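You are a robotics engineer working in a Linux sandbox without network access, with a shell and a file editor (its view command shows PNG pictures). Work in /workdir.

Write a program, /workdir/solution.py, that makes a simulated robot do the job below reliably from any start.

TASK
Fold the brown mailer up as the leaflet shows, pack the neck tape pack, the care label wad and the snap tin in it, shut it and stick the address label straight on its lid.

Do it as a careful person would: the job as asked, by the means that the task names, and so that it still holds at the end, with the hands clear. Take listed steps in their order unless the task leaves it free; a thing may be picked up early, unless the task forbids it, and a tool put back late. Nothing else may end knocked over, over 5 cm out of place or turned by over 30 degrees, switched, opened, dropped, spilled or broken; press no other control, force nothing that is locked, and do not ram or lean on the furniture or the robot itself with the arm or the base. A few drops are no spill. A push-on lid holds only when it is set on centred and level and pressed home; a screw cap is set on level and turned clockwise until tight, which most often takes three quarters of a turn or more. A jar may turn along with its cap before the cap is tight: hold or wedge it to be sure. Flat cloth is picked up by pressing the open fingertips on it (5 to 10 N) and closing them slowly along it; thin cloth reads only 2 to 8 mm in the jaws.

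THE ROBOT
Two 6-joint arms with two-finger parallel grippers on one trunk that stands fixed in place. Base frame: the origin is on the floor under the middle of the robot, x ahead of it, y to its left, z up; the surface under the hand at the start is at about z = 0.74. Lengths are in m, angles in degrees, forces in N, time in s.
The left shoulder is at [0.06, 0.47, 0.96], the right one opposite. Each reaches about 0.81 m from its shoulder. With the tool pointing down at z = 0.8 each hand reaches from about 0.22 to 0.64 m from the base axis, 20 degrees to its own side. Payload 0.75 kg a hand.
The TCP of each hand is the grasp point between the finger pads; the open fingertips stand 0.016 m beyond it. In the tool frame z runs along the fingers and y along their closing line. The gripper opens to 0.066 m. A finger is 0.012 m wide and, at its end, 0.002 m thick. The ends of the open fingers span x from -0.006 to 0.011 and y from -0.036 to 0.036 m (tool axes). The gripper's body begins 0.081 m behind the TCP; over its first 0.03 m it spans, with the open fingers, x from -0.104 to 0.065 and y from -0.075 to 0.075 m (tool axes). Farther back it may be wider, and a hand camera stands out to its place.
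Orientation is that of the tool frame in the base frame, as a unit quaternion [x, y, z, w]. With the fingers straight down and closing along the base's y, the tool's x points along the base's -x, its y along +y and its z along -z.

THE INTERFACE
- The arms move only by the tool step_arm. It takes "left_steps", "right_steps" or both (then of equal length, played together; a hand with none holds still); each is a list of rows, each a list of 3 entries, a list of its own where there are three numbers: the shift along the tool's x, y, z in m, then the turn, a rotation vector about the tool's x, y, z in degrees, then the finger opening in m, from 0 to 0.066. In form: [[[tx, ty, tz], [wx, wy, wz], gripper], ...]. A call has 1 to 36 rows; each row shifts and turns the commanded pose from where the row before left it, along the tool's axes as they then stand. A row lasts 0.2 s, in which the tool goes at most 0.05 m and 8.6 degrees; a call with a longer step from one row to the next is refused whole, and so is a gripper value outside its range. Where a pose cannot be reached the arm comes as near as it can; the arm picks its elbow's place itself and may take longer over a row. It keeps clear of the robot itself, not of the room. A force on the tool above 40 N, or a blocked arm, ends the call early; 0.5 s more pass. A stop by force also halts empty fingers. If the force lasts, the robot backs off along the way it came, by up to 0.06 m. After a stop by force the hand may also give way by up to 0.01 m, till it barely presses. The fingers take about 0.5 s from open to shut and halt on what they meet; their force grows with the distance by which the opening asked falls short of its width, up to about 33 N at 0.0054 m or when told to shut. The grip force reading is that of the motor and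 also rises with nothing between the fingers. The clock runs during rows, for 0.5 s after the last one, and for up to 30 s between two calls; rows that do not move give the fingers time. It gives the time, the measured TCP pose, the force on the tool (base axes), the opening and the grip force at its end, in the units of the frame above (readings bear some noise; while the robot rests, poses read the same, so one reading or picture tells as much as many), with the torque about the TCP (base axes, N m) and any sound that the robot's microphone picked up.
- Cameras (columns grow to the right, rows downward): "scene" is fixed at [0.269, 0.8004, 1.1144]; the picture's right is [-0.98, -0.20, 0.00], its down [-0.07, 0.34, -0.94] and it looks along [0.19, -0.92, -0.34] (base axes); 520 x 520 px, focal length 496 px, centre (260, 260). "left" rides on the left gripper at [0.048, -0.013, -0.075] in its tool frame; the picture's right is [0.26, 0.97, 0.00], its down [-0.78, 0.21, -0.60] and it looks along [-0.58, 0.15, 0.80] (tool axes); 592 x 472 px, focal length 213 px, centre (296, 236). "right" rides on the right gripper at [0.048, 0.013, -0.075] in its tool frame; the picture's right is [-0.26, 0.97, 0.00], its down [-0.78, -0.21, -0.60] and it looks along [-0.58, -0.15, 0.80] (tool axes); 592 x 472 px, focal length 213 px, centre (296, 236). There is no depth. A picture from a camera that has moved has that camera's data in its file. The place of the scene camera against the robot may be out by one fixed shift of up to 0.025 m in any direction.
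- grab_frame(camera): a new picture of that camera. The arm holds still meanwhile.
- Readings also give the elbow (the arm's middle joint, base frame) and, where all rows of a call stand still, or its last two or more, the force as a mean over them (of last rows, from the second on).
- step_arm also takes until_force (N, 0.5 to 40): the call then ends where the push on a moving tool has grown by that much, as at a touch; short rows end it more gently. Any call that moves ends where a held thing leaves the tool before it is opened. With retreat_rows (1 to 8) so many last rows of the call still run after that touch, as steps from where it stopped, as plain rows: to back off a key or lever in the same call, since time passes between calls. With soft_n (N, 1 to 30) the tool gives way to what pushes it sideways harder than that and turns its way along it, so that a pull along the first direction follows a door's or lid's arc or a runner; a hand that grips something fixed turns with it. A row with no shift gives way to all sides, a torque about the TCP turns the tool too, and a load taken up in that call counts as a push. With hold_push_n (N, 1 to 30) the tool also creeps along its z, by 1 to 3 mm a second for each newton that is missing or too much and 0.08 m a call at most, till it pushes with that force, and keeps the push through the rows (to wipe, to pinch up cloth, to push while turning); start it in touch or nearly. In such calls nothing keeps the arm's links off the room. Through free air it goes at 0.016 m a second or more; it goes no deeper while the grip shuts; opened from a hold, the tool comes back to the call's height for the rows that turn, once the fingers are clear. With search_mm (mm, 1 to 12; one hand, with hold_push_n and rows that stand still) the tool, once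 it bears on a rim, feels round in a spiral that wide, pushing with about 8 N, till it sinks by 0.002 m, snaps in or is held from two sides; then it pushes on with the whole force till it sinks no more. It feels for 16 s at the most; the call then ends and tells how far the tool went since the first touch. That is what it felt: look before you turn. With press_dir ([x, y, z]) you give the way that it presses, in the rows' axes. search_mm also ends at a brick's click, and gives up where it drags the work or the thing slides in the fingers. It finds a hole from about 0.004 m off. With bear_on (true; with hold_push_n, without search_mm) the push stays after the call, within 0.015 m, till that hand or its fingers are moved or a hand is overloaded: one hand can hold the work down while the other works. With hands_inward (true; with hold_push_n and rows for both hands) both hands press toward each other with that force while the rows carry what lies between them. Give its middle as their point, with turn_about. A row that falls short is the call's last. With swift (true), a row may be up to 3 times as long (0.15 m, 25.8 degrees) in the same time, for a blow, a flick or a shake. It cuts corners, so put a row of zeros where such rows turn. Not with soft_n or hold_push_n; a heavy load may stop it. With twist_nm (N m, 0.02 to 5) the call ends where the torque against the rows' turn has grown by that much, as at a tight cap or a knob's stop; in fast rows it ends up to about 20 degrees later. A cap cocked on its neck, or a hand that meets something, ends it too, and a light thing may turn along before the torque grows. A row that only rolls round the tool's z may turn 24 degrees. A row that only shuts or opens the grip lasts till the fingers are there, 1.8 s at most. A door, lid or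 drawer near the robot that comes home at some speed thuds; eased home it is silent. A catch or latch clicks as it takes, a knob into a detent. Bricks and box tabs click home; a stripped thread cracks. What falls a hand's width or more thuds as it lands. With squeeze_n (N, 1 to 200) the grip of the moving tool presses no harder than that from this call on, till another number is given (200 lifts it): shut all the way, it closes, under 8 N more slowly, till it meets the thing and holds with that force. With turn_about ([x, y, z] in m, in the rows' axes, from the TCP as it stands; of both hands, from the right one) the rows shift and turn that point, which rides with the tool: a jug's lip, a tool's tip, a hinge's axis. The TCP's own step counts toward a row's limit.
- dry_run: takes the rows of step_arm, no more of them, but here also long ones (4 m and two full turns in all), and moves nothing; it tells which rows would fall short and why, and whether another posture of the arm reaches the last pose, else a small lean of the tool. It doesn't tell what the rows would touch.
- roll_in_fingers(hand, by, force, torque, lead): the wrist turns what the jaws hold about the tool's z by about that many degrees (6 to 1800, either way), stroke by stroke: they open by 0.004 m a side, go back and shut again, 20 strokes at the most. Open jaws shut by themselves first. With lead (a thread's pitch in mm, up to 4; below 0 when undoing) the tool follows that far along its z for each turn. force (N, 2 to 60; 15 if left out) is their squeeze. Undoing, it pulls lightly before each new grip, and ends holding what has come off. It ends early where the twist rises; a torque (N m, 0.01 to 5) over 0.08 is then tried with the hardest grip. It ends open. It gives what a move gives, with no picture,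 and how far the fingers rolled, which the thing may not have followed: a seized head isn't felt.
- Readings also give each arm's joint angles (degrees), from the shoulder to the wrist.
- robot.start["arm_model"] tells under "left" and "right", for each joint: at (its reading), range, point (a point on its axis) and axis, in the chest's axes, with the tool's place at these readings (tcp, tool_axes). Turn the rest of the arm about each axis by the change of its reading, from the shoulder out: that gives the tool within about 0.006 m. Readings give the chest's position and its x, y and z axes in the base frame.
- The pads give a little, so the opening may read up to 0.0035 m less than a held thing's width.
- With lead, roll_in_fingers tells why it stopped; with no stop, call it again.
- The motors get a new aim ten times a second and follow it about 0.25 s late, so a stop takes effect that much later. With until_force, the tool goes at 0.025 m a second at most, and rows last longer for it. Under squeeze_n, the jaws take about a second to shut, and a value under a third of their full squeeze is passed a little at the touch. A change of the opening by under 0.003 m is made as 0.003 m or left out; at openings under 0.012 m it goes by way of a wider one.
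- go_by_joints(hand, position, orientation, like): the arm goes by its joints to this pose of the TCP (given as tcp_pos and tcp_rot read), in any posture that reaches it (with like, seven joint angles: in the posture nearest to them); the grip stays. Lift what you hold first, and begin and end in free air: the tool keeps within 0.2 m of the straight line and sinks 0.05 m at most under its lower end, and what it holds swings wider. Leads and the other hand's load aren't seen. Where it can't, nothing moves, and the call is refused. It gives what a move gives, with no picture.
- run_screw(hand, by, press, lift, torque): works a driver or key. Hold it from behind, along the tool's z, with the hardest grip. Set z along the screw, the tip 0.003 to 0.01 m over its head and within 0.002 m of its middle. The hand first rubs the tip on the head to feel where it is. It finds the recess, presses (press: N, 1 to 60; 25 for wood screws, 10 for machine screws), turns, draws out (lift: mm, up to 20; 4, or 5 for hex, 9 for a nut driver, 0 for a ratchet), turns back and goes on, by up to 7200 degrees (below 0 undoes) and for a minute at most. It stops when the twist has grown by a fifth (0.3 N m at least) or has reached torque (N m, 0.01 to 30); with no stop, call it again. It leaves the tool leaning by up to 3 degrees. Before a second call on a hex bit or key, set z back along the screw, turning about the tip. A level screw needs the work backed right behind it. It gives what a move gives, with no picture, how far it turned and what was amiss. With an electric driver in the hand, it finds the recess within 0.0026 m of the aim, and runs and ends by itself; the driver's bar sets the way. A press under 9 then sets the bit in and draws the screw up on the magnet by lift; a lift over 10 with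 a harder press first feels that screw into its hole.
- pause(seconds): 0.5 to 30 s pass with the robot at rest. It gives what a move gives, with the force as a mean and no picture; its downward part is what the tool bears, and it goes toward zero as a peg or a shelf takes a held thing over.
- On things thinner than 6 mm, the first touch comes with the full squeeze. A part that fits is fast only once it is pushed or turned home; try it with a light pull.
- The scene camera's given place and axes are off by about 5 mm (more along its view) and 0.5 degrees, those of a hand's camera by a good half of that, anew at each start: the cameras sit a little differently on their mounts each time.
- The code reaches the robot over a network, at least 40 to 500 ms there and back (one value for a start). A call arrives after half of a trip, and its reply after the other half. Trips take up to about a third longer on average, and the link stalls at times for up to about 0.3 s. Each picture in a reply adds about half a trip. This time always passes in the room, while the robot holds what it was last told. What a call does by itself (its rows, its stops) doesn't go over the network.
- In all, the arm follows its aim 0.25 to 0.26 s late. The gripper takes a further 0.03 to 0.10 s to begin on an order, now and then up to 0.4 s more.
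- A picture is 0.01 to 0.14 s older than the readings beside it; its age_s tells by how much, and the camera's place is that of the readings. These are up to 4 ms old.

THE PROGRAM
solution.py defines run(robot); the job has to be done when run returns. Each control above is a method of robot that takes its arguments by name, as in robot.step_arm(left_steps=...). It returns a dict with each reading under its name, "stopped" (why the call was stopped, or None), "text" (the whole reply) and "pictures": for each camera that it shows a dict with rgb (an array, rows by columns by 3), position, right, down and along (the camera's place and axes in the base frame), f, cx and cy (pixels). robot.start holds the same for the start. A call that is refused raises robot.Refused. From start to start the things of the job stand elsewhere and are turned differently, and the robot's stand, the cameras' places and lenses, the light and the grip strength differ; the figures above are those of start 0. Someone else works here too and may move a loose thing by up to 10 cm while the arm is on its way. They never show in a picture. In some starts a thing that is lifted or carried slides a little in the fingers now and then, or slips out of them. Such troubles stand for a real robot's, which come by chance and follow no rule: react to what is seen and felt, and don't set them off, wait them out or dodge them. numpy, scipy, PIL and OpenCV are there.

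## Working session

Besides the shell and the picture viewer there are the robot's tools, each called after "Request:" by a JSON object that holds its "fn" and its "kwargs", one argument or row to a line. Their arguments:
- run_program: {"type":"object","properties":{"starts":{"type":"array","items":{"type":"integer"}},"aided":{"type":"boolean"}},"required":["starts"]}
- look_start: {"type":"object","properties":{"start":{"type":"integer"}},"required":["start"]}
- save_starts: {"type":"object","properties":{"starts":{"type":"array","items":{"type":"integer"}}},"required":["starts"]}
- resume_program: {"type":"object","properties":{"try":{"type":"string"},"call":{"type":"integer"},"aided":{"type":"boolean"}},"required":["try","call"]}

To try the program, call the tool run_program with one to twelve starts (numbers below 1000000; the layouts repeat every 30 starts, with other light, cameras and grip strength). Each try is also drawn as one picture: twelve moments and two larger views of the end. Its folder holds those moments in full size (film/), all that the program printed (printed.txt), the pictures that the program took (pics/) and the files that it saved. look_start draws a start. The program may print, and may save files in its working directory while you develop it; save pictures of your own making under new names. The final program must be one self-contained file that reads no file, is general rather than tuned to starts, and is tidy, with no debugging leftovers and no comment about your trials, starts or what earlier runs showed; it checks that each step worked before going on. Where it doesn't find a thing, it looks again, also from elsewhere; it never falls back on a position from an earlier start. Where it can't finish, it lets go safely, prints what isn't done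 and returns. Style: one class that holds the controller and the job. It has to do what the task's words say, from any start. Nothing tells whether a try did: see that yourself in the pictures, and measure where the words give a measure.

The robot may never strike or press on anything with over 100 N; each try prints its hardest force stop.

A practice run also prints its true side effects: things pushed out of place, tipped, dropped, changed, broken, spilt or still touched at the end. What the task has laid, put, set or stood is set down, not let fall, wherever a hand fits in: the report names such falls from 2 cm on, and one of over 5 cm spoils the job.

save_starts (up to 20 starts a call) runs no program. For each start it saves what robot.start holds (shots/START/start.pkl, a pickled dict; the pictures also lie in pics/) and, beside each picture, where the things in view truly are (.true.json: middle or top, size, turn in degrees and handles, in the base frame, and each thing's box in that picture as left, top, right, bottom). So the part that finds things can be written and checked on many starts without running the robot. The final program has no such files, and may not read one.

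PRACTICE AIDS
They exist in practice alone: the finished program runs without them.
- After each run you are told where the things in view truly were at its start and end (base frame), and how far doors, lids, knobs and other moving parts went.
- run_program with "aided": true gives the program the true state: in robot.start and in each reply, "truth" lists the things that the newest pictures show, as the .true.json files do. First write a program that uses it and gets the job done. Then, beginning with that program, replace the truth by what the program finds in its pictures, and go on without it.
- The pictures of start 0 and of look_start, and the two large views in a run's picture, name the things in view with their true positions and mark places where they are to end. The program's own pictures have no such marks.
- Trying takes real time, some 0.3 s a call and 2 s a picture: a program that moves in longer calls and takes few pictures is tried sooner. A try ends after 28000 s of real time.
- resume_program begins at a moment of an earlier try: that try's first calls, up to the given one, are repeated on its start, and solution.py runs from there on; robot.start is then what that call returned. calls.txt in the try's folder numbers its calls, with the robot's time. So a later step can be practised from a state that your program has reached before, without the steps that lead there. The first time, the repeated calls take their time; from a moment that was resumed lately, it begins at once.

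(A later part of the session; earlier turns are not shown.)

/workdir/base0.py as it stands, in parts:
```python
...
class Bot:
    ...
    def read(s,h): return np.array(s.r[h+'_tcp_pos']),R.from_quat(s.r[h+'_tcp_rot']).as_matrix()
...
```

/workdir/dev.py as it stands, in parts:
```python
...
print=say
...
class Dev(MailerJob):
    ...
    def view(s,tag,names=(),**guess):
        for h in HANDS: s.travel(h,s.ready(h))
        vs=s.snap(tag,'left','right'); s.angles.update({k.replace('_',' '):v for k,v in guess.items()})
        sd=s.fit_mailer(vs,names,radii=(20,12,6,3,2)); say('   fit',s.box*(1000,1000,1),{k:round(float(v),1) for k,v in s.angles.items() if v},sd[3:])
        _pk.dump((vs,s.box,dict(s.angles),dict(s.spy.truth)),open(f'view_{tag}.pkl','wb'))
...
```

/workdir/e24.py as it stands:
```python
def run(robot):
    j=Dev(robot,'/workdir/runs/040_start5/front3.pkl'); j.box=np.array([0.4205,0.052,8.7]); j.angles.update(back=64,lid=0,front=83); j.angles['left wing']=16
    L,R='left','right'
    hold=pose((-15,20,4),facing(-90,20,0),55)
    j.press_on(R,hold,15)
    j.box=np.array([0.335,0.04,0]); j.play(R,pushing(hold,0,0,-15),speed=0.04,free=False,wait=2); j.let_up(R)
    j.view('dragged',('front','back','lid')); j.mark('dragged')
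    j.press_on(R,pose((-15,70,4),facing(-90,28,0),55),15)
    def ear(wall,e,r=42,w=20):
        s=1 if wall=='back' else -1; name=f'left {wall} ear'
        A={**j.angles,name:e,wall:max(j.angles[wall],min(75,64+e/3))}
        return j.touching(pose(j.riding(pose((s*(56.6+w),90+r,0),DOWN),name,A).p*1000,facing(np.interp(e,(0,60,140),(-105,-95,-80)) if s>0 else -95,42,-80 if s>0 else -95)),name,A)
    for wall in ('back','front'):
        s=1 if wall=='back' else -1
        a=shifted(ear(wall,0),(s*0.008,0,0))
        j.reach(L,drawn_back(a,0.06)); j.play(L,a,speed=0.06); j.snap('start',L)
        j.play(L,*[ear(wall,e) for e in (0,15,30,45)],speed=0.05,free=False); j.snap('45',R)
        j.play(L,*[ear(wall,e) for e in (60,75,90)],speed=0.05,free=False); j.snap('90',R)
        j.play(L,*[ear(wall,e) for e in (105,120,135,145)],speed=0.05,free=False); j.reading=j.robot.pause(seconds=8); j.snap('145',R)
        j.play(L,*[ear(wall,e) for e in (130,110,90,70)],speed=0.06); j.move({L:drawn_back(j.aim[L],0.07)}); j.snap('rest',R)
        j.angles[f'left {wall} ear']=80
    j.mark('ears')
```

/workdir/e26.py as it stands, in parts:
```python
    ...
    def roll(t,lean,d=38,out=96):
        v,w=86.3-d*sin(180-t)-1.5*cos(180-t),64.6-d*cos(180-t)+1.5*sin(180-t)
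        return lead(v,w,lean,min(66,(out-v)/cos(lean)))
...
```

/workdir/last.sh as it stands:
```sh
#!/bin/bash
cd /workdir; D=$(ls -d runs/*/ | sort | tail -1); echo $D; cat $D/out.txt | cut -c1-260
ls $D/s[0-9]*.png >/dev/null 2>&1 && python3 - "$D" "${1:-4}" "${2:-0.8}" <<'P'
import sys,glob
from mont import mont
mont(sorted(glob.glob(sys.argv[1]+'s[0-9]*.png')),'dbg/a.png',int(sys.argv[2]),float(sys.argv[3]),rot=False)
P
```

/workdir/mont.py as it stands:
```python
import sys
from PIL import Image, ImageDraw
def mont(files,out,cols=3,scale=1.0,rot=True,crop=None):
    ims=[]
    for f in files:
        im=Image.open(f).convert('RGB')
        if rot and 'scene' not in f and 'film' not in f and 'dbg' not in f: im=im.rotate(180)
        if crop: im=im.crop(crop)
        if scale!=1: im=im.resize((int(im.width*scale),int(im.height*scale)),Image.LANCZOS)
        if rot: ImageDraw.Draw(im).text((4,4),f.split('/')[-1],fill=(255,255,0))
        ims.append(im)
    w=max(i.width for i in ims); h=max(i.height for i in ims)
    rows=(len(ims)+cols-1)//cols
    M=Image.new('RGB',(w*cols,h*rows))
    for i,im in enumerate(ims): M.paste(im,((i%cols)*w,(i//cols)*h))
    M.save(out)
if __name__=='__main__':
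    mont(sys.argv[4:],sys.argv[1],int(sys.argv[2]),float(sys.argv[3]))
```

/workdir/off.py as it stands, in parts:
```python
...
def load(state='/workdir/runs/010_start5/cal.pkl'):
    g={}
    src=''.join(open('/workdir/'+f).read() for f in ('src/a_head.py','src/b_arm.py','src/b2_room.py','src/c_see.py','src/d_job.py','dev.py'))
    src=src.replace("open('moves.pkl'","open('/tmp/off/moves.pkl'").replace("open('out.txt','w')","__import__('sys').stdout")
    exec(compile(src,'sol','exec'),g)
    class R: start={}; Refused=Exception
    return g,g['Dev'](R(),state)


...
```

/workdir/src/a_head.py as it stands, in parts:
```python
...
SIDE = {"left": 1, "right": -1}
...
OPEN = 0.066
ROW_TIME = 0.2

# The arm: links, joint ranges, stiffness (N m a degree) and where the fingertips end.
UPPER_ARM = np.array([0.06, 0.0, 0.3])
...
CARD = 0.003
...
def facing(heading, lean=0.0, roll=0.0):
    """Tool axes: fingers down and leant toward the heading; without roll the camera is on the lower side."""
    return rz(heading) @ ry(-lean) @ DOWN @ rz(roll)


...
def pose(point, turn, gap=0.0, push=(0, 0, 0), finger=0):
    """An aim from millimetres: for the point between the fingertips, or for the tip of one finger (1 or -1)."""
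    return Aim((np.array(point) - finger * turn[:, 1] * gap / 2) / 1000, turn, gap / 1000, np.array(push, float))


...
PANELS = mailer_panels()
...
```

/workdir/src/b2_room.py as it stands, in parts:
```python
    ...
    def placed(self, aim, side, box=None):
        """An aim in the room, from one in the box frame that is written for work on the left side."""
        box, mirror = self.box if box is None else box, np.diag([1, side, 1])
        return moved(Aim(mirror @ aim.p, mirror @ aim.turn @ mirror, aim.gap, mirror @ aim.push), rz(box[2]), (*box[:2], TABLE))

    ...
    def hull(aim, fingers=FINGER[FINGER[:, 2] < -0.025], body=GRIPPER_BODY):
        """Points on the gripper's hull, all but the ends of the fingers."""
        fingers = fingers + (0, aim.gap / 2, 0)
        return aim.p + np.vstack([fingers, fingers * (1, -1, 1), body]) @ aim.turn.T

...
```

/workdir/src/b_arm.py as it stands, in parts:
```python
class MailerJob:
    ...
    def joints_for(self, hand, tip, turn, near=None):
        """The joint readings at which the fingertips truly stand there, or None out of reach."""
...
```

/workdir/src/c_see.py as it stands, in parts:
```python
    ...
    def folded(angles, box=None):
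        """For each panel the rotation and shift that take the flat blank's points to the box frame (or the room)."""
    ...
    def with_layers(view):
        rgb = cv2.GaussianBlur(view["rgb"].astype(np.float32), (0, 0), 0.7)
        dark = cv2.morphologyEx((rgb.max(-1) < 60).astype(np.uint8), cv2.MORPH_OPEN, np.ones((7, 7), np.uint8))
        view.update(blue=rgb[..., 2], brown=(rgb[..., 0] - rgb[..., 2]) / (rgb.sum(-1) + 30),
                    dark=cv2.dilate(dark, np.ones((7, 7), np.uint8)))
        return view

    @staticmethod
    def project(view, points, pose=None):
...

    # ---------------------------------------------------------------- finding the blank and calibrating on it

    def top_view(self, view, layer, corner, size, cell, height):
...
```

Request:
{"fn": "resume_program", "kwargs": {
  "try": "043_start5",
  "call": 262,
  "aided": true
}}

```text
start 5: the program ran to its end; ended at 444 s after 23 calls; force stops 0; side effects: tp box is still touched; tp box left side is still touched; tp box left inner is still touched; picture: runs/045_start5/film.png
truly, at the start (base frame, m): brown mailer middle [0.35, 0.013, 0.741], turned -90.0 degrees; neck tape pack middle [0.432, 0.344, 0.756], turned 131.0 degrees; brown mailer inside top [0.354, 0.013, 0.743], turned -90.0 degrees; care label wad middle [0.531, 0.441, 0.757], turned 138.0 degrees; snap tin middle [0.48, 0.397, 0.757], turned 134.0 degrees; address label middle [0.355, -0.283, 0.816], turned -94.0 degrees; brown mailer front wall middle [0.263, 0.013, 0.741], turned to 0.0 degrees (shut 90.0, open 0.0); brown mailer right front ear middle [0.263, -0.102, 0.741], turned to -0.0 degrees (shut 90.0, open 0.0); trim board middle [0.481, 0.392, 0.744], turned 134.0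 degrees; brown mailer right outer wall middle [0.35, -0.112, 0.741], turned to -0.0 degrees (shut 90.0, open 0.0); brown mailer left front ear middle [0.264, 0.128, 0.741], turned to -0.0 degrees (shut 90.0, open 0.0); brown mailer right wall top middle [0.35, -0.147, 0.741], turned to 0.0 degrees (shut 90.0, open 0.0); brown mailer back wall middle [0.439, 0.013, 0.741], turned to -0.0 degrees (shut 90.0, open 0.0); brown mailer left outer wall middle [0.351, 0.138, 0.741], turned to -0.0 degrees (shut 90.0, open 0.0); brown mailer right back ear middle [0.437, -0.102, 0.741], turned to 0.0 degrees (shut 90.0, open 0.0); brown mailer right inner wall middle [0.35, -0.181, 0.741], turned to 0.0 degrees (shut 90.0, open 0.0)
truly, at the end (base frame, m): brown mailer middle [0.346, 0.043, 0.741], turned -92.0 degrees; neck tape pack middle [0.432, 0.344, 0.756], turned 131.0 degrees; brown mailer inside top [0.35, 0.043, 0.743], turned -92.0 degrees; snap tin middle [0.48, 0.397, 0.757], turned 134.0 degrees; address label middle [0.355, -0.283, 0.816], turned -94.0 degrees; brown mailer left inner wall middle [0.349, 0.112, 0.788], turned to 110.0 degrees (shut 90.0, open 0.0); brown mailer left wall top middle [0.35, 0.135, 0.808], turned to 27.2 degrees (shut 90.0, open 0.0); brown mailer left outer wall middle [0.35, 0.136, 0.773], turned to 89.3 degrees (shut 90.0, open 0.0); brown mailer left back ear middle [0.398, 0.131, 0.78], turned to 89.3 degrees (shut 90.0, open 0.0); brown mailer left front ear middle [0.307, 0.135, 0.778], turned to 89.2 degrees (shut 90.0, open 0.0); brown mailer right outer wall middle [0.34, -0.082, 0.742], turned to 0.6 degrees (shut 90.0, open 0.0); brown mailer right front ear middle [0.274, -0.069, 0.77], turned to -1.4 degrees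 (shut 90.0, open 0.0); brown mailer right wall top middle [0.339, -0.117, 0.742], turned to 0.0 degrees (shut 90.0, open 0.0); brown mailer right back ear middle [0.411, -0.075, 0.768], turned to -0.8 degrees (shut 90.0, open 0.0); brown mailer front wall middle [0.279, 0.046, 0.771], turned to 70.3 degrees (shut 90.0, open 0.0); brown mailer back wall middle [0.417, 0.04, 0.77], turned to 62.6 degrees (shut 90.0, open 0.0)
truly, parts that move: brown mailer front wall turns from 90 (shut) to 0 (open) degrees: 0 at the start, 0 to 73.6 on the way, 70.3 at the end; brown mailer right front ear turns from 90 (shut) to 0 (open) degrees: -0 at the start, -1.4 to -0 on the way, -1.4 at the end; brown mailer right outer wall turns from 90 (shut) to 0 (open) degrees: -0 at the start, -0 to 0.6 on the way, 0.6 at the end; brown mailer left front ear turns from 90 (shut) to 0 (open) degrees: -0 at the start, -0 to 125.7 on the way, 89.2 at the end; brown mailer right wall top turns from 90 (shut) to 0 (open) degrees: 0 at the start, 0 to 0 on the way, 0 at the end; brown mailer back wall turns from 90 (shut) to 0 (open) degrees: -0 at the start, -0 to 62.6 on the way, 62.6 at the end; brown mailer left outer wall turns from 90 (shut) to 0 (open) degrees: -0 at the start, -0 to 98.8 on the way, 89.3 at the end; brown mailer right back ear turns from 90 (shut) to 0 (open) degrees: 0 at the start, -0.8 to 0 on the way, -0.8 at the end
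```

```bash
cd /workdir && ./last.sh 4 0.7
```

```text
runs/045_start5/
[264] start box [0.346, 0.043, 0.741] -2 t0 F=74 B=62 lfe=84 lbe=82 rfe=-1 rbe=-1 lo=43 lt=6 li=20 lw=21? | l[ -1.8 197.5  69.5] F[-6  2  2] r[-14.2 -69.9   9.2] F[ 2  2 18]
[266] a box [0.346, 0.043, 0.741] -2 t0 F=74 B=62 lfe=86 lbe=84 rfe=-1 rbe=-1 lo=79 lt=7 li=21 lw=21 | l[  0.3 126.9  80.2] F[-7  5  3] r[-14.2 -69.9   9.2] F[ 3  2 18]
[268] b box [0.346, 0.043, 0.741] -2 t0 F=74 B=62 lfe=105 lbe=99 rfe=-1 rbe=-1 lo=94 lt=14 li=35 lw=21 | l[ 1.  96.4 67.6] F[-5  6  5] r[-14.2 -69.9   9.2] F[ 3  1 18]
[271] 90 box [0.346, 0.043, 0.741] -2 t0 F=71 B=62 lfe=124 lbe=111 rfe=-1 rbe=-1 lo=99 lt=42 li=45 lw=21 | l[ 1.1 71.5 51.2] F[-5  6  4] r[-14.2 -69.9   9.2] F[ 2  1 19]
[273] 120 box [0.346, 0.043, 0.741] -2 t0 F=70 B=62 lfe=114 lbe=108 rfe=-1 rbe=-1 lo=98 lt=36 li=69 lw=21 | l[ 3.6 69.4 46.6] F[-5  5 13] r[-14.2 -69.9   9.2] F[ 3  3 17]
[275] 150 box [0.346, 0.043, 0.741] -2 t0 F=70 B=62 lfe=105 lbe=101 rfe=-1 rbe=-1 lo=96 lt=15 li=100 lw=21 | l[ 4.2 71.4 48.9] F[-11  11  23] r[-13.7 -70.2   9.2] F[ 3  4 16]
MARK r150 call 275 t 435.9
[278] 170 box [0.346, 0.043, 0.741] -2 t0 F=70 B=62? lfe=90 lbe=90 rfe=-1 rbe=-1 lo=90 lt=21 li=115 lw=21? | l[ 4.2 79.4 45.5] F[-9 11 22] r[-14.1 -70.    9.2] F[ 2  1 17]
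0.0291
[280] 180 box [0.346, 0.043, 0.741] -2 t0 F=70 B=62? lfe=90 lbe=90 rfe=-1 rbe=-1 lo=90 lt=26 li=112 lw=21? | l[ 4.6 79.8 45.9] F[-6  7 20] r[-14.1 -70.    9.2] F[ 2  2 18]
0.0283
MARK r180 call 280 t 439.9
0.0285
[282] shut box [0.346, 0.043, 0.741] -2 t0 F=70 B=62? lfe=90 lbe=90 rfe=-1 rbe=-1 lo=90 lt=26 li=111 lw=21? | l[ 4.6 80.1 45.8] F[-6  6 21] r[-14.1 -70.    9.2] F[ 2  2 18]
MARK shut call 282 t 441.4
0.0347
[285] open box [0.346, 0.043, 0.741] -2 t0 F=70 B=63 lfe=89 lbe=89 rfe=-1 rbe=-1 lo=89 lt=27 li=110 lw=21? | l[ 2.  77.6 39.7] F[-3 -2 12] r[-14.2 -69.9   9.3] F[ 2  2 17]
```

View /workdir/dbg/a.png

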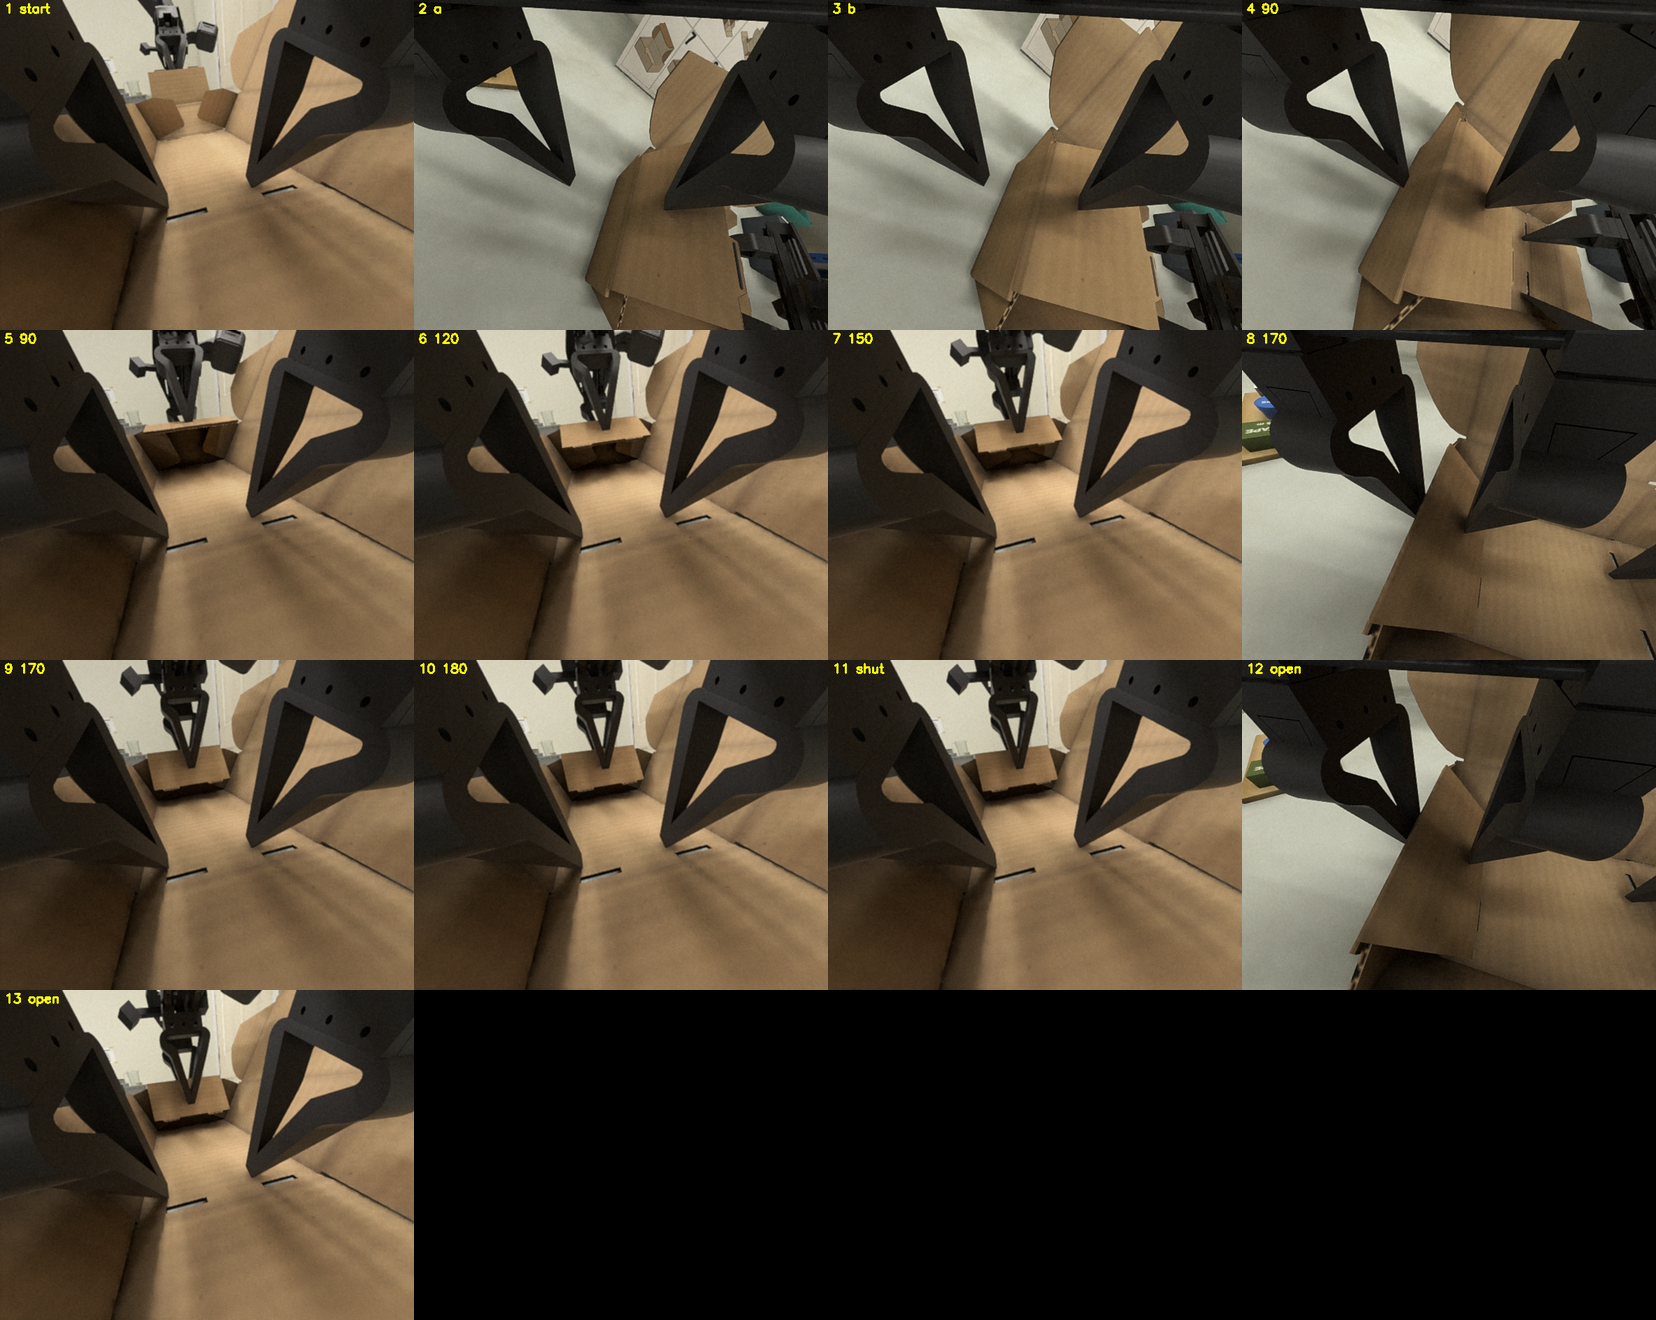

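```bash
cd /workdir && cat e15.py | head -30; cat > t1.py <<'E'
from off import *
g,j=load('/workdir/runs/043_start5/rest.pkl'); globals().update(g)
for box in ((0.31,0.0,0),(0.31,0.08,-12),(0.36,0.04,0),(0.32,-0.07,0)):
    j.box=np.array(box); print(box)
    for tag,h,a in (('pry',"left",pose((-10,230,2),facing(-90,14,90),40,finger=-1)),('fork','left',pose((-10,245,6),facing(-90,40,90),40,finger=-1)),('up','left',pose((-10,90,115),facing(-90,-10,90),0)),
      ('roll0','left',pose((-15,190,88),facing(-90,35,90),66,finger=1)),('roll1','left',pose((-15,48,68),facing(-90,33,90),60,finger=1)),('roll2','left',pose((-15,90,27),facing(-90,0,90),10)),
      ('hold a','right',pose((-56.6,40,3),facing(-90,25,0),3)),('hold b','right',pose((-56.6,40,3),facing(-90,25,180),3)),('hold c','right',pose((-56.6,40,10),facing(-90,10,0),3))):
        a=j.placed(a,SIDE[h]); q=j.joints_for(h,a.p,a.turn); H=j.hull(a)
        print('  ',tag,None if q is None else q.round(), round(np.maximum(H[:,0]-0.184,H[:,2]-0.86).min()*1000))
E
python3 t1.py
```

```text
def run(robot):
    j=Dev(robot,'/workdir/runs/028_start5/drag.pkl')
    W=j.Wv
    def go(pts,R=W(58),gap=0.066,**k): return j.fgo('left',pts,R,gap,1,**k)
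    j.down({'right':Aim(j.B(-25,-70,4),j.F('right',10,42,-90),0)},16); j.relax('right')
    def lid(a,v=66,r=118): return (56.6+r*np.cos(np.radians(a)),v,2+r*np.sin(np.radians(a)),W(58,0,min(a*0.9,95)))
    go([lid(34,170)]); go([lid(34)],speed=0.06)
    for a in (50,60,70,85,100,92,84,76,68,60,50,60,75,90,105,118,105,95,85,75,65):
        j.move({'left':Aim(j.B(*lid(a)[:3])-lid(a)[3][:,1]*0.033,lid(a)[3],0.066)},speed=0.08,wait=1); j.look('scene'); j.tell(str(a))
    j.robot.pause(seconds=10); j.snap('wait','scene')
    go([lid(60,v=170)],speed=0.08); j.snap('out','scene'); j.off('right'); j.snap('off','scene')
(0.31, 0.0, 0)
   pry [  41.   22.  128.   29.   24. -167.] 6
   fork [ 23.  23. 140.  93.  37. 114.] 6
   up [  60.   31.   82.   -4.   76. -121.] 86
   roll0 [ 29.  11. 139.  71.  33. 145.] 26
   roll1 None 12
   roll2 [  58.   34.   96.    1.   51. -124.] 19
   hold a [ 61.  33. 111.  39.  19. -64.] -6
   hold b [ 61.  33. 111.  39.  19. 116.] -6
   hold c [ 64.  35.  99.   5.  38. -29.] -6
(0.31, 0.08, -12)
   pry [ 24.  22. 127.  28.  31. 166.] 53
   fork [  5.  28. 128.  59.  49. 121.] 67
   up [  53.   21.  100.   -7.   67. -137.] 87
   roll0 [ 10.  16. 129.  51.  49. 137.] 58
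   roll1 [ 36.  22. 123.  59.  36. 153.] 32
   roll2 [  49.   27.  111.    1.   44. -145.] 19
   hold a [ 69.  42.  91.   8.  23. -14.] -27
   hold b [ 69.  42.  91.   8.  23. 166.] -27
   hold c [70. 48. 74. -0. 49. -6.] -20
(0.36, 0.04, 0)
   pry None 56
   fork [ 12.  26. 132.  77.  41. 121.] 56
   up [  52.   30.   84.   -6.   75. -128.] 101
   roll0 [ 17.  14. 132.  61.  40. 145.] 51
   roll1 [ 40.  25. 116.  59.  30. 168.] 51
   roll2 [  50.   33.   97.    1.   50. -132.] 51
   hold a [ 58.  40.  95.  29.  27. -55.] 44
   hold b [ 58.  40.  95.  29.  27. 125.] 44
   hold c [ 61.  44.  82.   5.  47. -31.] 44
(0.32, -0.07, 0)
   pry [  48.   28.  115.   21.   28. -152.] 16
   fork [ 34.  27. 131.  95.  33. 124.] 16
   up [  63.   45.   57.   -4.   88. -119.] 96
   roll0 [ 39.  17. 128.  69.  29. 157.] 26
   roll1 [  55.   32.  102.   48.   26. -167.] 12
   roll2 [  61.   44.   76.    1.   61. -121.] 19
   hold a [ 53.  27. 124.  57.  18. -89.] 4
   hold b [ 53.  27. 124.  57.  18.  91.] 4
   hold c [ 58.  28. 114.   9.  31. -38.] 4
```

```bash
cd /workdir && python3 - <<'E'
s=open('src/c_see.py').read()
add='''
    def silhouette(self, view, frames, names=PANELS):
        """Which pixels these panels cover."""
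        eye, axes = view["pose"]
        mask = np.zeros(view["dark"].shape, np.uint8)
        for name in names:
            turn, shift = frames[name]
            outline = PANELS[name].outline
            local = (np.c_[outline, np.full(len(outline), CARD / 2)] @ turn.T + shift - eye) @ axes
            corners = []
            for a, b in zip(local, np.roll(local, -1, 0)):
                if a[2] > NEAR:
                    corners.append(a)
                if (a[2] > NEAR) != (b[2] > NEAR):
                    corners.append(a + (b - a) * (NEAR - a[2]) / (b[2] - a[2]))
            if corners:
                corners = np.array(corners)
                pixels = view["f"] * corners[:, :2] / corners[:, 2:] + (view["cx"] - 0.5, view["cy"] - 0.5)
                cv2.fillPoly(mask, [np.round(pixels * 4).astype(np.int32)], 1, shift=2)
        return mask

    def agreement(self, views, angles, box):
        """Brown pixels less other pixels under the mailer's silhouette."""
        frames = self.folded(angles, box)
        return sum(float(view["card"][self.silhouette(view, frames) > 0].sum()) for view in views)

    def scan_folds(self, views, ranges, step=5.0):
        """Rough folds from the silhouette: each named fold is tried over its range, twice round."""
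        for name, (low, high) in list(ranges.items()) * min(2, len(ranges)):
            tried = np.arange(low, high + step / 2, step)
            scores = np.array([self.agreement(views, {**self.angles, name: angle}, self.box) for angle in tried])
            self.angles[name] = tried[np.argmax(scores - 3 * abs(tried - self.angles.get(name, 0.0)))]
'''
s=s.replace("\n    # ---------------------------------------------------------------- finding the blank",add+"\n    # ---------------------------------------------------------------- finding the blank")
s=s.replace('''                    dark=cv2.dilate(dark, np.ones((7, 7), np.uint8)))
        return view''','''                    dark=cv2.dilate(dark, np.ones((7, 7), np.uint8)))
        grey = np.percentile(view["brown"][view["dark"] == 0], 15) if (view["dark"] == 0).any() else 0.0
        view["card"] = np.clip((view["brown"] - grey - 0.085) / 0.03, -1, 1) * (view["dark"] == 0)
        return view''')
open('src/c_see.py','w').write(s)
s=open('src/a_head.py').read()
s=s.replace("ROW_TIME = 0.2\n","ROW_TIME = 0.2\nNEAR = 0.02  # a camera sees nothing nearer than this\n")
open('src/a_head.py','w').write(s)
E
cat > t1.py <<'E'
from off import *
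import glob,cv2,time
g,j=load('/workdir/runs/043_start5/rest.pkl'); globals().update(g)
ims=[]
for f in ('runs/042_start5/view_dragged.pkl','runs/038_start5/view_front.pkl'):
    vs,box,ang,truth=pickle.load(open(f,'rb')); vs=[j.with_layers(v) for v in vs]
    j.box=box; j.angles=dict(ang); print({k:round(v) for k,v in ang.items() if v})
    j.angles.update(front=10,back=10); t=time.time()
    j.scan_folds(vs,{'back':(0,120),'front':(0,120),'left wing':(0,90),'left front ear':(0,100)}); print({k:round(v) for k,v in j.angles.items() if v},time.time()-t)
    for v in vs:
        im=np.repeat(((v['card']+1)*127).astype(np.uint8)[...,None],3,2); m=j.silhouette(v,j.folded(j.angles,j.box))
        cv2.drawContours(im,cv2.findContours(m,cv2.RETR_LIST,cv2.CHAIN_APPROX_NONE)[0],-1,(0,0,255),1); ims.append(im[::-1,::-1])
cv2.imwrite('dbg/a.png',cv2.resize(np.hstack(ims),None,fx=0.7,fy=0.7))
E
python3 t1.py
```

```text
{'front': 66, 'back': 63, 'lid': -1, 'left wing': 16}
{'front': 65, 'back': 65, 'lid': -1, 'left wing': 15} 0.3569760322570801
{'front': 56, 'back': 63, 'lid': -6, 'left wing': 25}
{'front': 55, 'back': 65, 'lid': -6, 'left wing': 25} 0.3701798915863037
```

View /workdir/dbg/a.png

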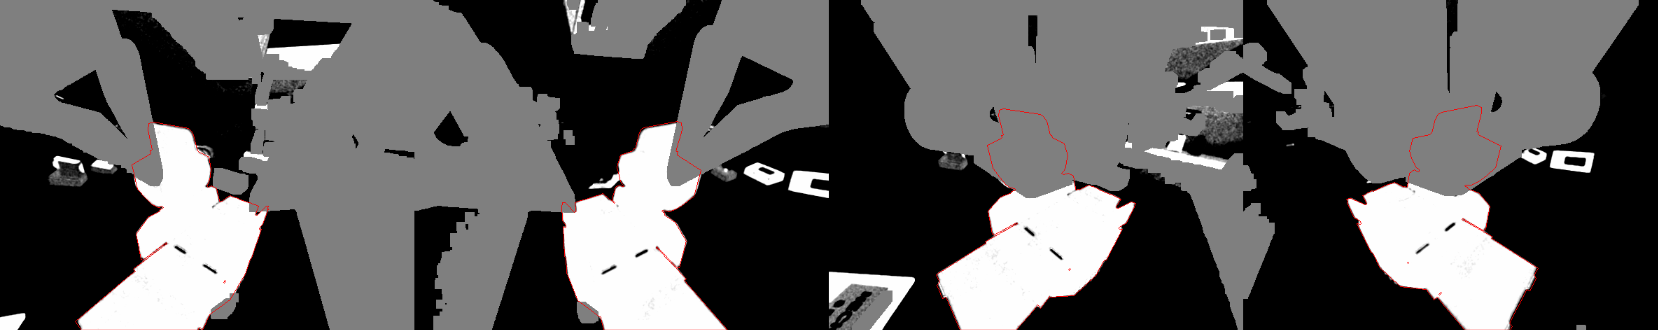

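```bash
cd /workdir && ls && wc -l src/*.py dev.py mock.py && cat mk.sh last.sh && cat src/a_head.py
```

```text
ba.py
base0.py
dbg
design.py
dev.py
e1.py
e10.py
e11.py
e12.py
e13.py
e14.py
e15.py
e16.py
e17.py
e18.py
e19.py
e2.py
e20.py
e21.py
e22.py
e23.py
e24.py
e25.py
e26.py
e3.py
e4.py
e5.py
e6.py
e7.py
e8.py
e9.py
flat.py
geo.py
gripview.py
gv2.py
kfit.py
kfit2.py
kin.py
kin_inc.py
last.sh
lay.py
leaf.py
mk.sh
mock.py
mont.py
moves.pkl
off.py
pics
rect.py
runs
shots
solution.py
src
start0
stiff.py
t1.py
truth.py
  171 src/a_head.py
   84 src/b2_room.py
  220 src/b_arm.py
  300 src/c_see.py
   42 src/d_job.py
  104 dev.py
   46 mock.py
  967 total
#!/bin/bash
cd /workdir; cat src/a_head.py src/b_arm.py src/b2_room.py src/c_see.py src/d_job.py dev.py $1 > solution.py; python3 -c "import ast;ast.parse(open('solution.py').read())"
#!/bin/bash
cd /workdir; D=$(ls -d runs/*/ | sort | tail -1); echo $D; cat $D/out.txt | cut -c1-260
ls $D/s[0-9]*.png >/dev/null 2>&1 && python3 - "$D" "${1:-4}" "${2:-0.8}" <<'P'
import sys,glob
from mont import mont
mont(sorted(glob.glob(sys.argv[1]+'s[0-9]*.png')),'dbg/a.png',int(sys.argv[2]),float(sys.argv[3]),rot=False)
P
"""Folds a roll-end mailer, packs it, shuts it and labels it.

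Lengths are in metres and angles in degrees. The box frame has its origin under
the middle of the mailer's floor, u toward the lid, v to the left and w up.
"""
from collections import namedtuple

import cv2
import numpy as np
from scipy.ndimage import map_coordinates
from scipy.spatial import cKDTree
from scipy.spatial.transform import Rotation

HANDS = ("left", "right")
SIDE = {"left": 1, "right": -1}
OTHER = {"left": "right", "right": "left"}
UP = np.array([0.0, 0.0, 1.0])
DOWN = np.diag([-1.0, 1.0, -1.0])
TABLE = 0.74
PLINTH = (0.184, 0.86)  # the robot's plinth: below this height the hands keep ahead of this x
OPEN = 0.066
ROW_TIME = 0.2
NEAR = 0.02  # a camera sees nothing nearer than this

# The arm: links, joint ranges, stiffness (N m a degree) and where the fingertips end.
UPPER_ARM = np.array([0.06, 0.0, 0.3])
FOREARM = 0.3
HAND = 0.1997
TIP = 0.016
RANGES = np.array([[-173, 173], [-102, 68], [14, 176], [-173, 173], [-103, 124], [-173, 173]])
STIFFNESS = np.radians([130.0, 190.0, 230.0, 30.0, 60.0, 20.0])

# Spread of an arm's unknowns: joint zeros, joint give, joint play, camera shift and turn, foot shift and tilt.
ARM_SPREAD = np.array([1.0, 0.6, 0.6, 2.0, 2.0, 2.5] + [0.03, 0.08, 0.3, 0.3] + [0.1, 0.1]
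                      + [0.0025] * 3 + [0.25] * 3 + [0.001] * 3 + [0.15] * 2)

CARD = 0.003
Aim = namedtuple("Aim", "p turn gap push", defaults=(None, (0.0, 0.0, 0.0)))
Panel = namedtuple("Panel", "parent hinge out outline")


def rot(vector):
    """Rotation matrix of a rotation vector in degrees."""
    return cv2.Rodrigues(np.radians(np.asarray(vector, float)))[0]


def rotvec(matrix):
    return Rotation.from_matrix(matrix).as_rotvec(degrees=True)


def rx(angle):
    return rot([angle, 0, 0])


def ry(angle):
    return rot([0, angle, 0])


def rz(angle):
    return rot([0, 0, angle])


def unit(vector):
    vector = np.asarray(vector, float)
    return vector / (np.linalg.norm(vector, axis=-1, keepdims=True) + 1e-12)


def wrap(angle, period=360.0):
    return (angle + period / 2) % period - period / 2


def facing(heading, lean=0.0, roll=0.0):
    """Tool axes: fingers down and leant toward the heading; without roll the camera is on the lower side."""
    return rz(heading) @ ry(-lean) @ DOWN @ rz(roll)


def pointing(along, camera):
    """Tool axes from the way the fingers point and the side the camera is on."""
    z = unit(along)
    x = unit(camera - z * np.dot(camera, z))
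    return np.column_stack([x, np.cross(z, x), z])


def pose(point, turn, gap=0.0, push=(0, 0, 0), finger=0):
    """An aim from millimetres: for the point between the fingertips, or for the tip of one finger (1 or -1)."""
    return Aim((np.array(point) - finger * turn[:, 1] * gap / 2) / 1000, turn, gap / 1000, np.array(push, float))


def moved(aim, turn, shift):
    return Aim(turn @ aim.p + shift, turn @ aim.turn, aim.gap, turn @ aim.push)


def pushing(aim, *force):
    return aim._replace(push=np.array(force, float))


def shifted(aim, shift):
    return aim._replace(p=aim.p + shift)


def drawn_back(aim, distance):
    return aim._replace(p=aim.p - aim.turn[:, 2] * distance, push=np.zeros(3))


def sin(angle):
    return np.sin(np.radians(angle))


def cos(angle):
    return np.cos(np.radians(angle))


def mailer_panels():
    """The blank as it lies flat: each panel's parent, hinge, way out from the hinge and outline (mm)."""
    def mirrored(half):
        return half + [(u, -v) for u, v in half[::-1]]

    panels = {
        "floor": (None, (0, 0), (1, 0), mirrored([(-56.6, 93.2), (56.6, 93.2)])),
        "front": ("floor", (-56.6, 0), (-1, 0),
                  mirrored([(-109.3, 0.1), (-112.3, 7.3), (-119.6, 10.3), (-119.6, 90), (-56.6, 90)])),
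        "back": ("floor", (56.6, 0), (1, 0), mirrored([(56.6, 90), (119.6, 90)])),
        "lid": ("back", (119.6, 0), (1, 0), mirrored([(119.6, 82.3), (229, 82.3)])),
        "tuck": ("lid", (229, 0), (1, 0), mirrored([(229, 77.6), (268.7, 77.6), (281.4, 72.3), (286.7, 59.6)])),
    }
    ear = [(59.7, 90), (59.7, 139.7), (62.7, 142.7), (101.8, 142.7), (116.8, 115.9), (116.8, 90)]
    inner = [(53.9, 163.2), (51, 224.7), (39, 224.7), (38, 227.5), (20, 227.5), (19, 224.7)]
    wing = [(122, 81.6), (126.5, 98.3), (136, 111.6), (149, 122.8), (166, 136.3), (204.2, 136.3), (223.1, 83),
            (223.1, 81.6)]
    sided = {
        "front ear": ("front", 90, [(-u, v) for u, v in ear]),
        "back ear": ("back", 90, ear),
        "outer": ("floor", 93.2, [(-58.1, 93.2), (-58.1, 156.3), (58.1, 156.3), (58.1, 93.2)]),
        "top": ("outer", 156.3, [(-53.9, 156.3), (-53.9, 163.2), (53.9, 163.2), (53.9, 156.3)]),
        "inner": ("top", 163.2, inner + [(-u, v) for u, v in inner[::-1]]),
        "wing": ("lid", 81.6, wing),
    }
    for hand, side in SIDE.items():
        for name, (parent, hinge, outline) in sided.items():
            parent = f"{hand} {parent}" if parent in sided else parent
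            panels[f"{hand} {name}"] = (parent, (0, side * hinge), (0, side), [(u, side * v) for u, v in outline])
    return {name: Panel(parent, np.array([*hinge, 500 * CARD]) / 1000, np.array([*out, 0.0]), np.array(outline) / 1000)
            for name, (parent, hinge, out, outline) in panels.items()}


def block(xs, ys, behind, step=15):
    """Points all over a block of the gripper (mm; tool axes, from the fingertips)."""
    spans = [np.linspace(a, b, max(2, round((b - a) / step) + 1)) for a, b in (xs, ys, behind)]
    return np.stack(np.meshgrid(*spans), -1).reshape(-1, 3) * (0.001, 0.001, -0.001)


def finger_edges():
    """Points along the four edges of the finger on the +y side (tool axes, from its tip)."""
    behind = np.r_[0:56:4, 60:90:8]
    width = np.interp(behind, (0, 14, 40, 55, 70), (7, 8.5, 21, 28, 24))
    faces = (behind / 16, np.interp(behind, (0, 40, 55), (2.5, 21, 25)))
    return np.vstack([np.c_[2 + side * width, face, -behind] for side in (-1, 1) for face in faces]) / 1000


FINGER = finger_edges()
GRIPPER_BODY = np.vstack([block((-30, 30), (-75, 75), (97, 112)), block((-35, 30), (-30, 30), (125, 230), 30),
                          block((-110, -50), (-25, 25), (112, 150), 20), block((45, 65), (-25, 25), (83, 105), 20)])
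PANELS = mailer_panels()
SLOTS = [np.array([(17.5, 84.6), (41.5, 84.6), (41.5, 89.3), (17.5, 89.3)]) * (su, sv) / 1000
         for su in (1, -1) for sv in (1, -1)]


class Setback(Exception):
    """A step did not work and could not be mended."""
```

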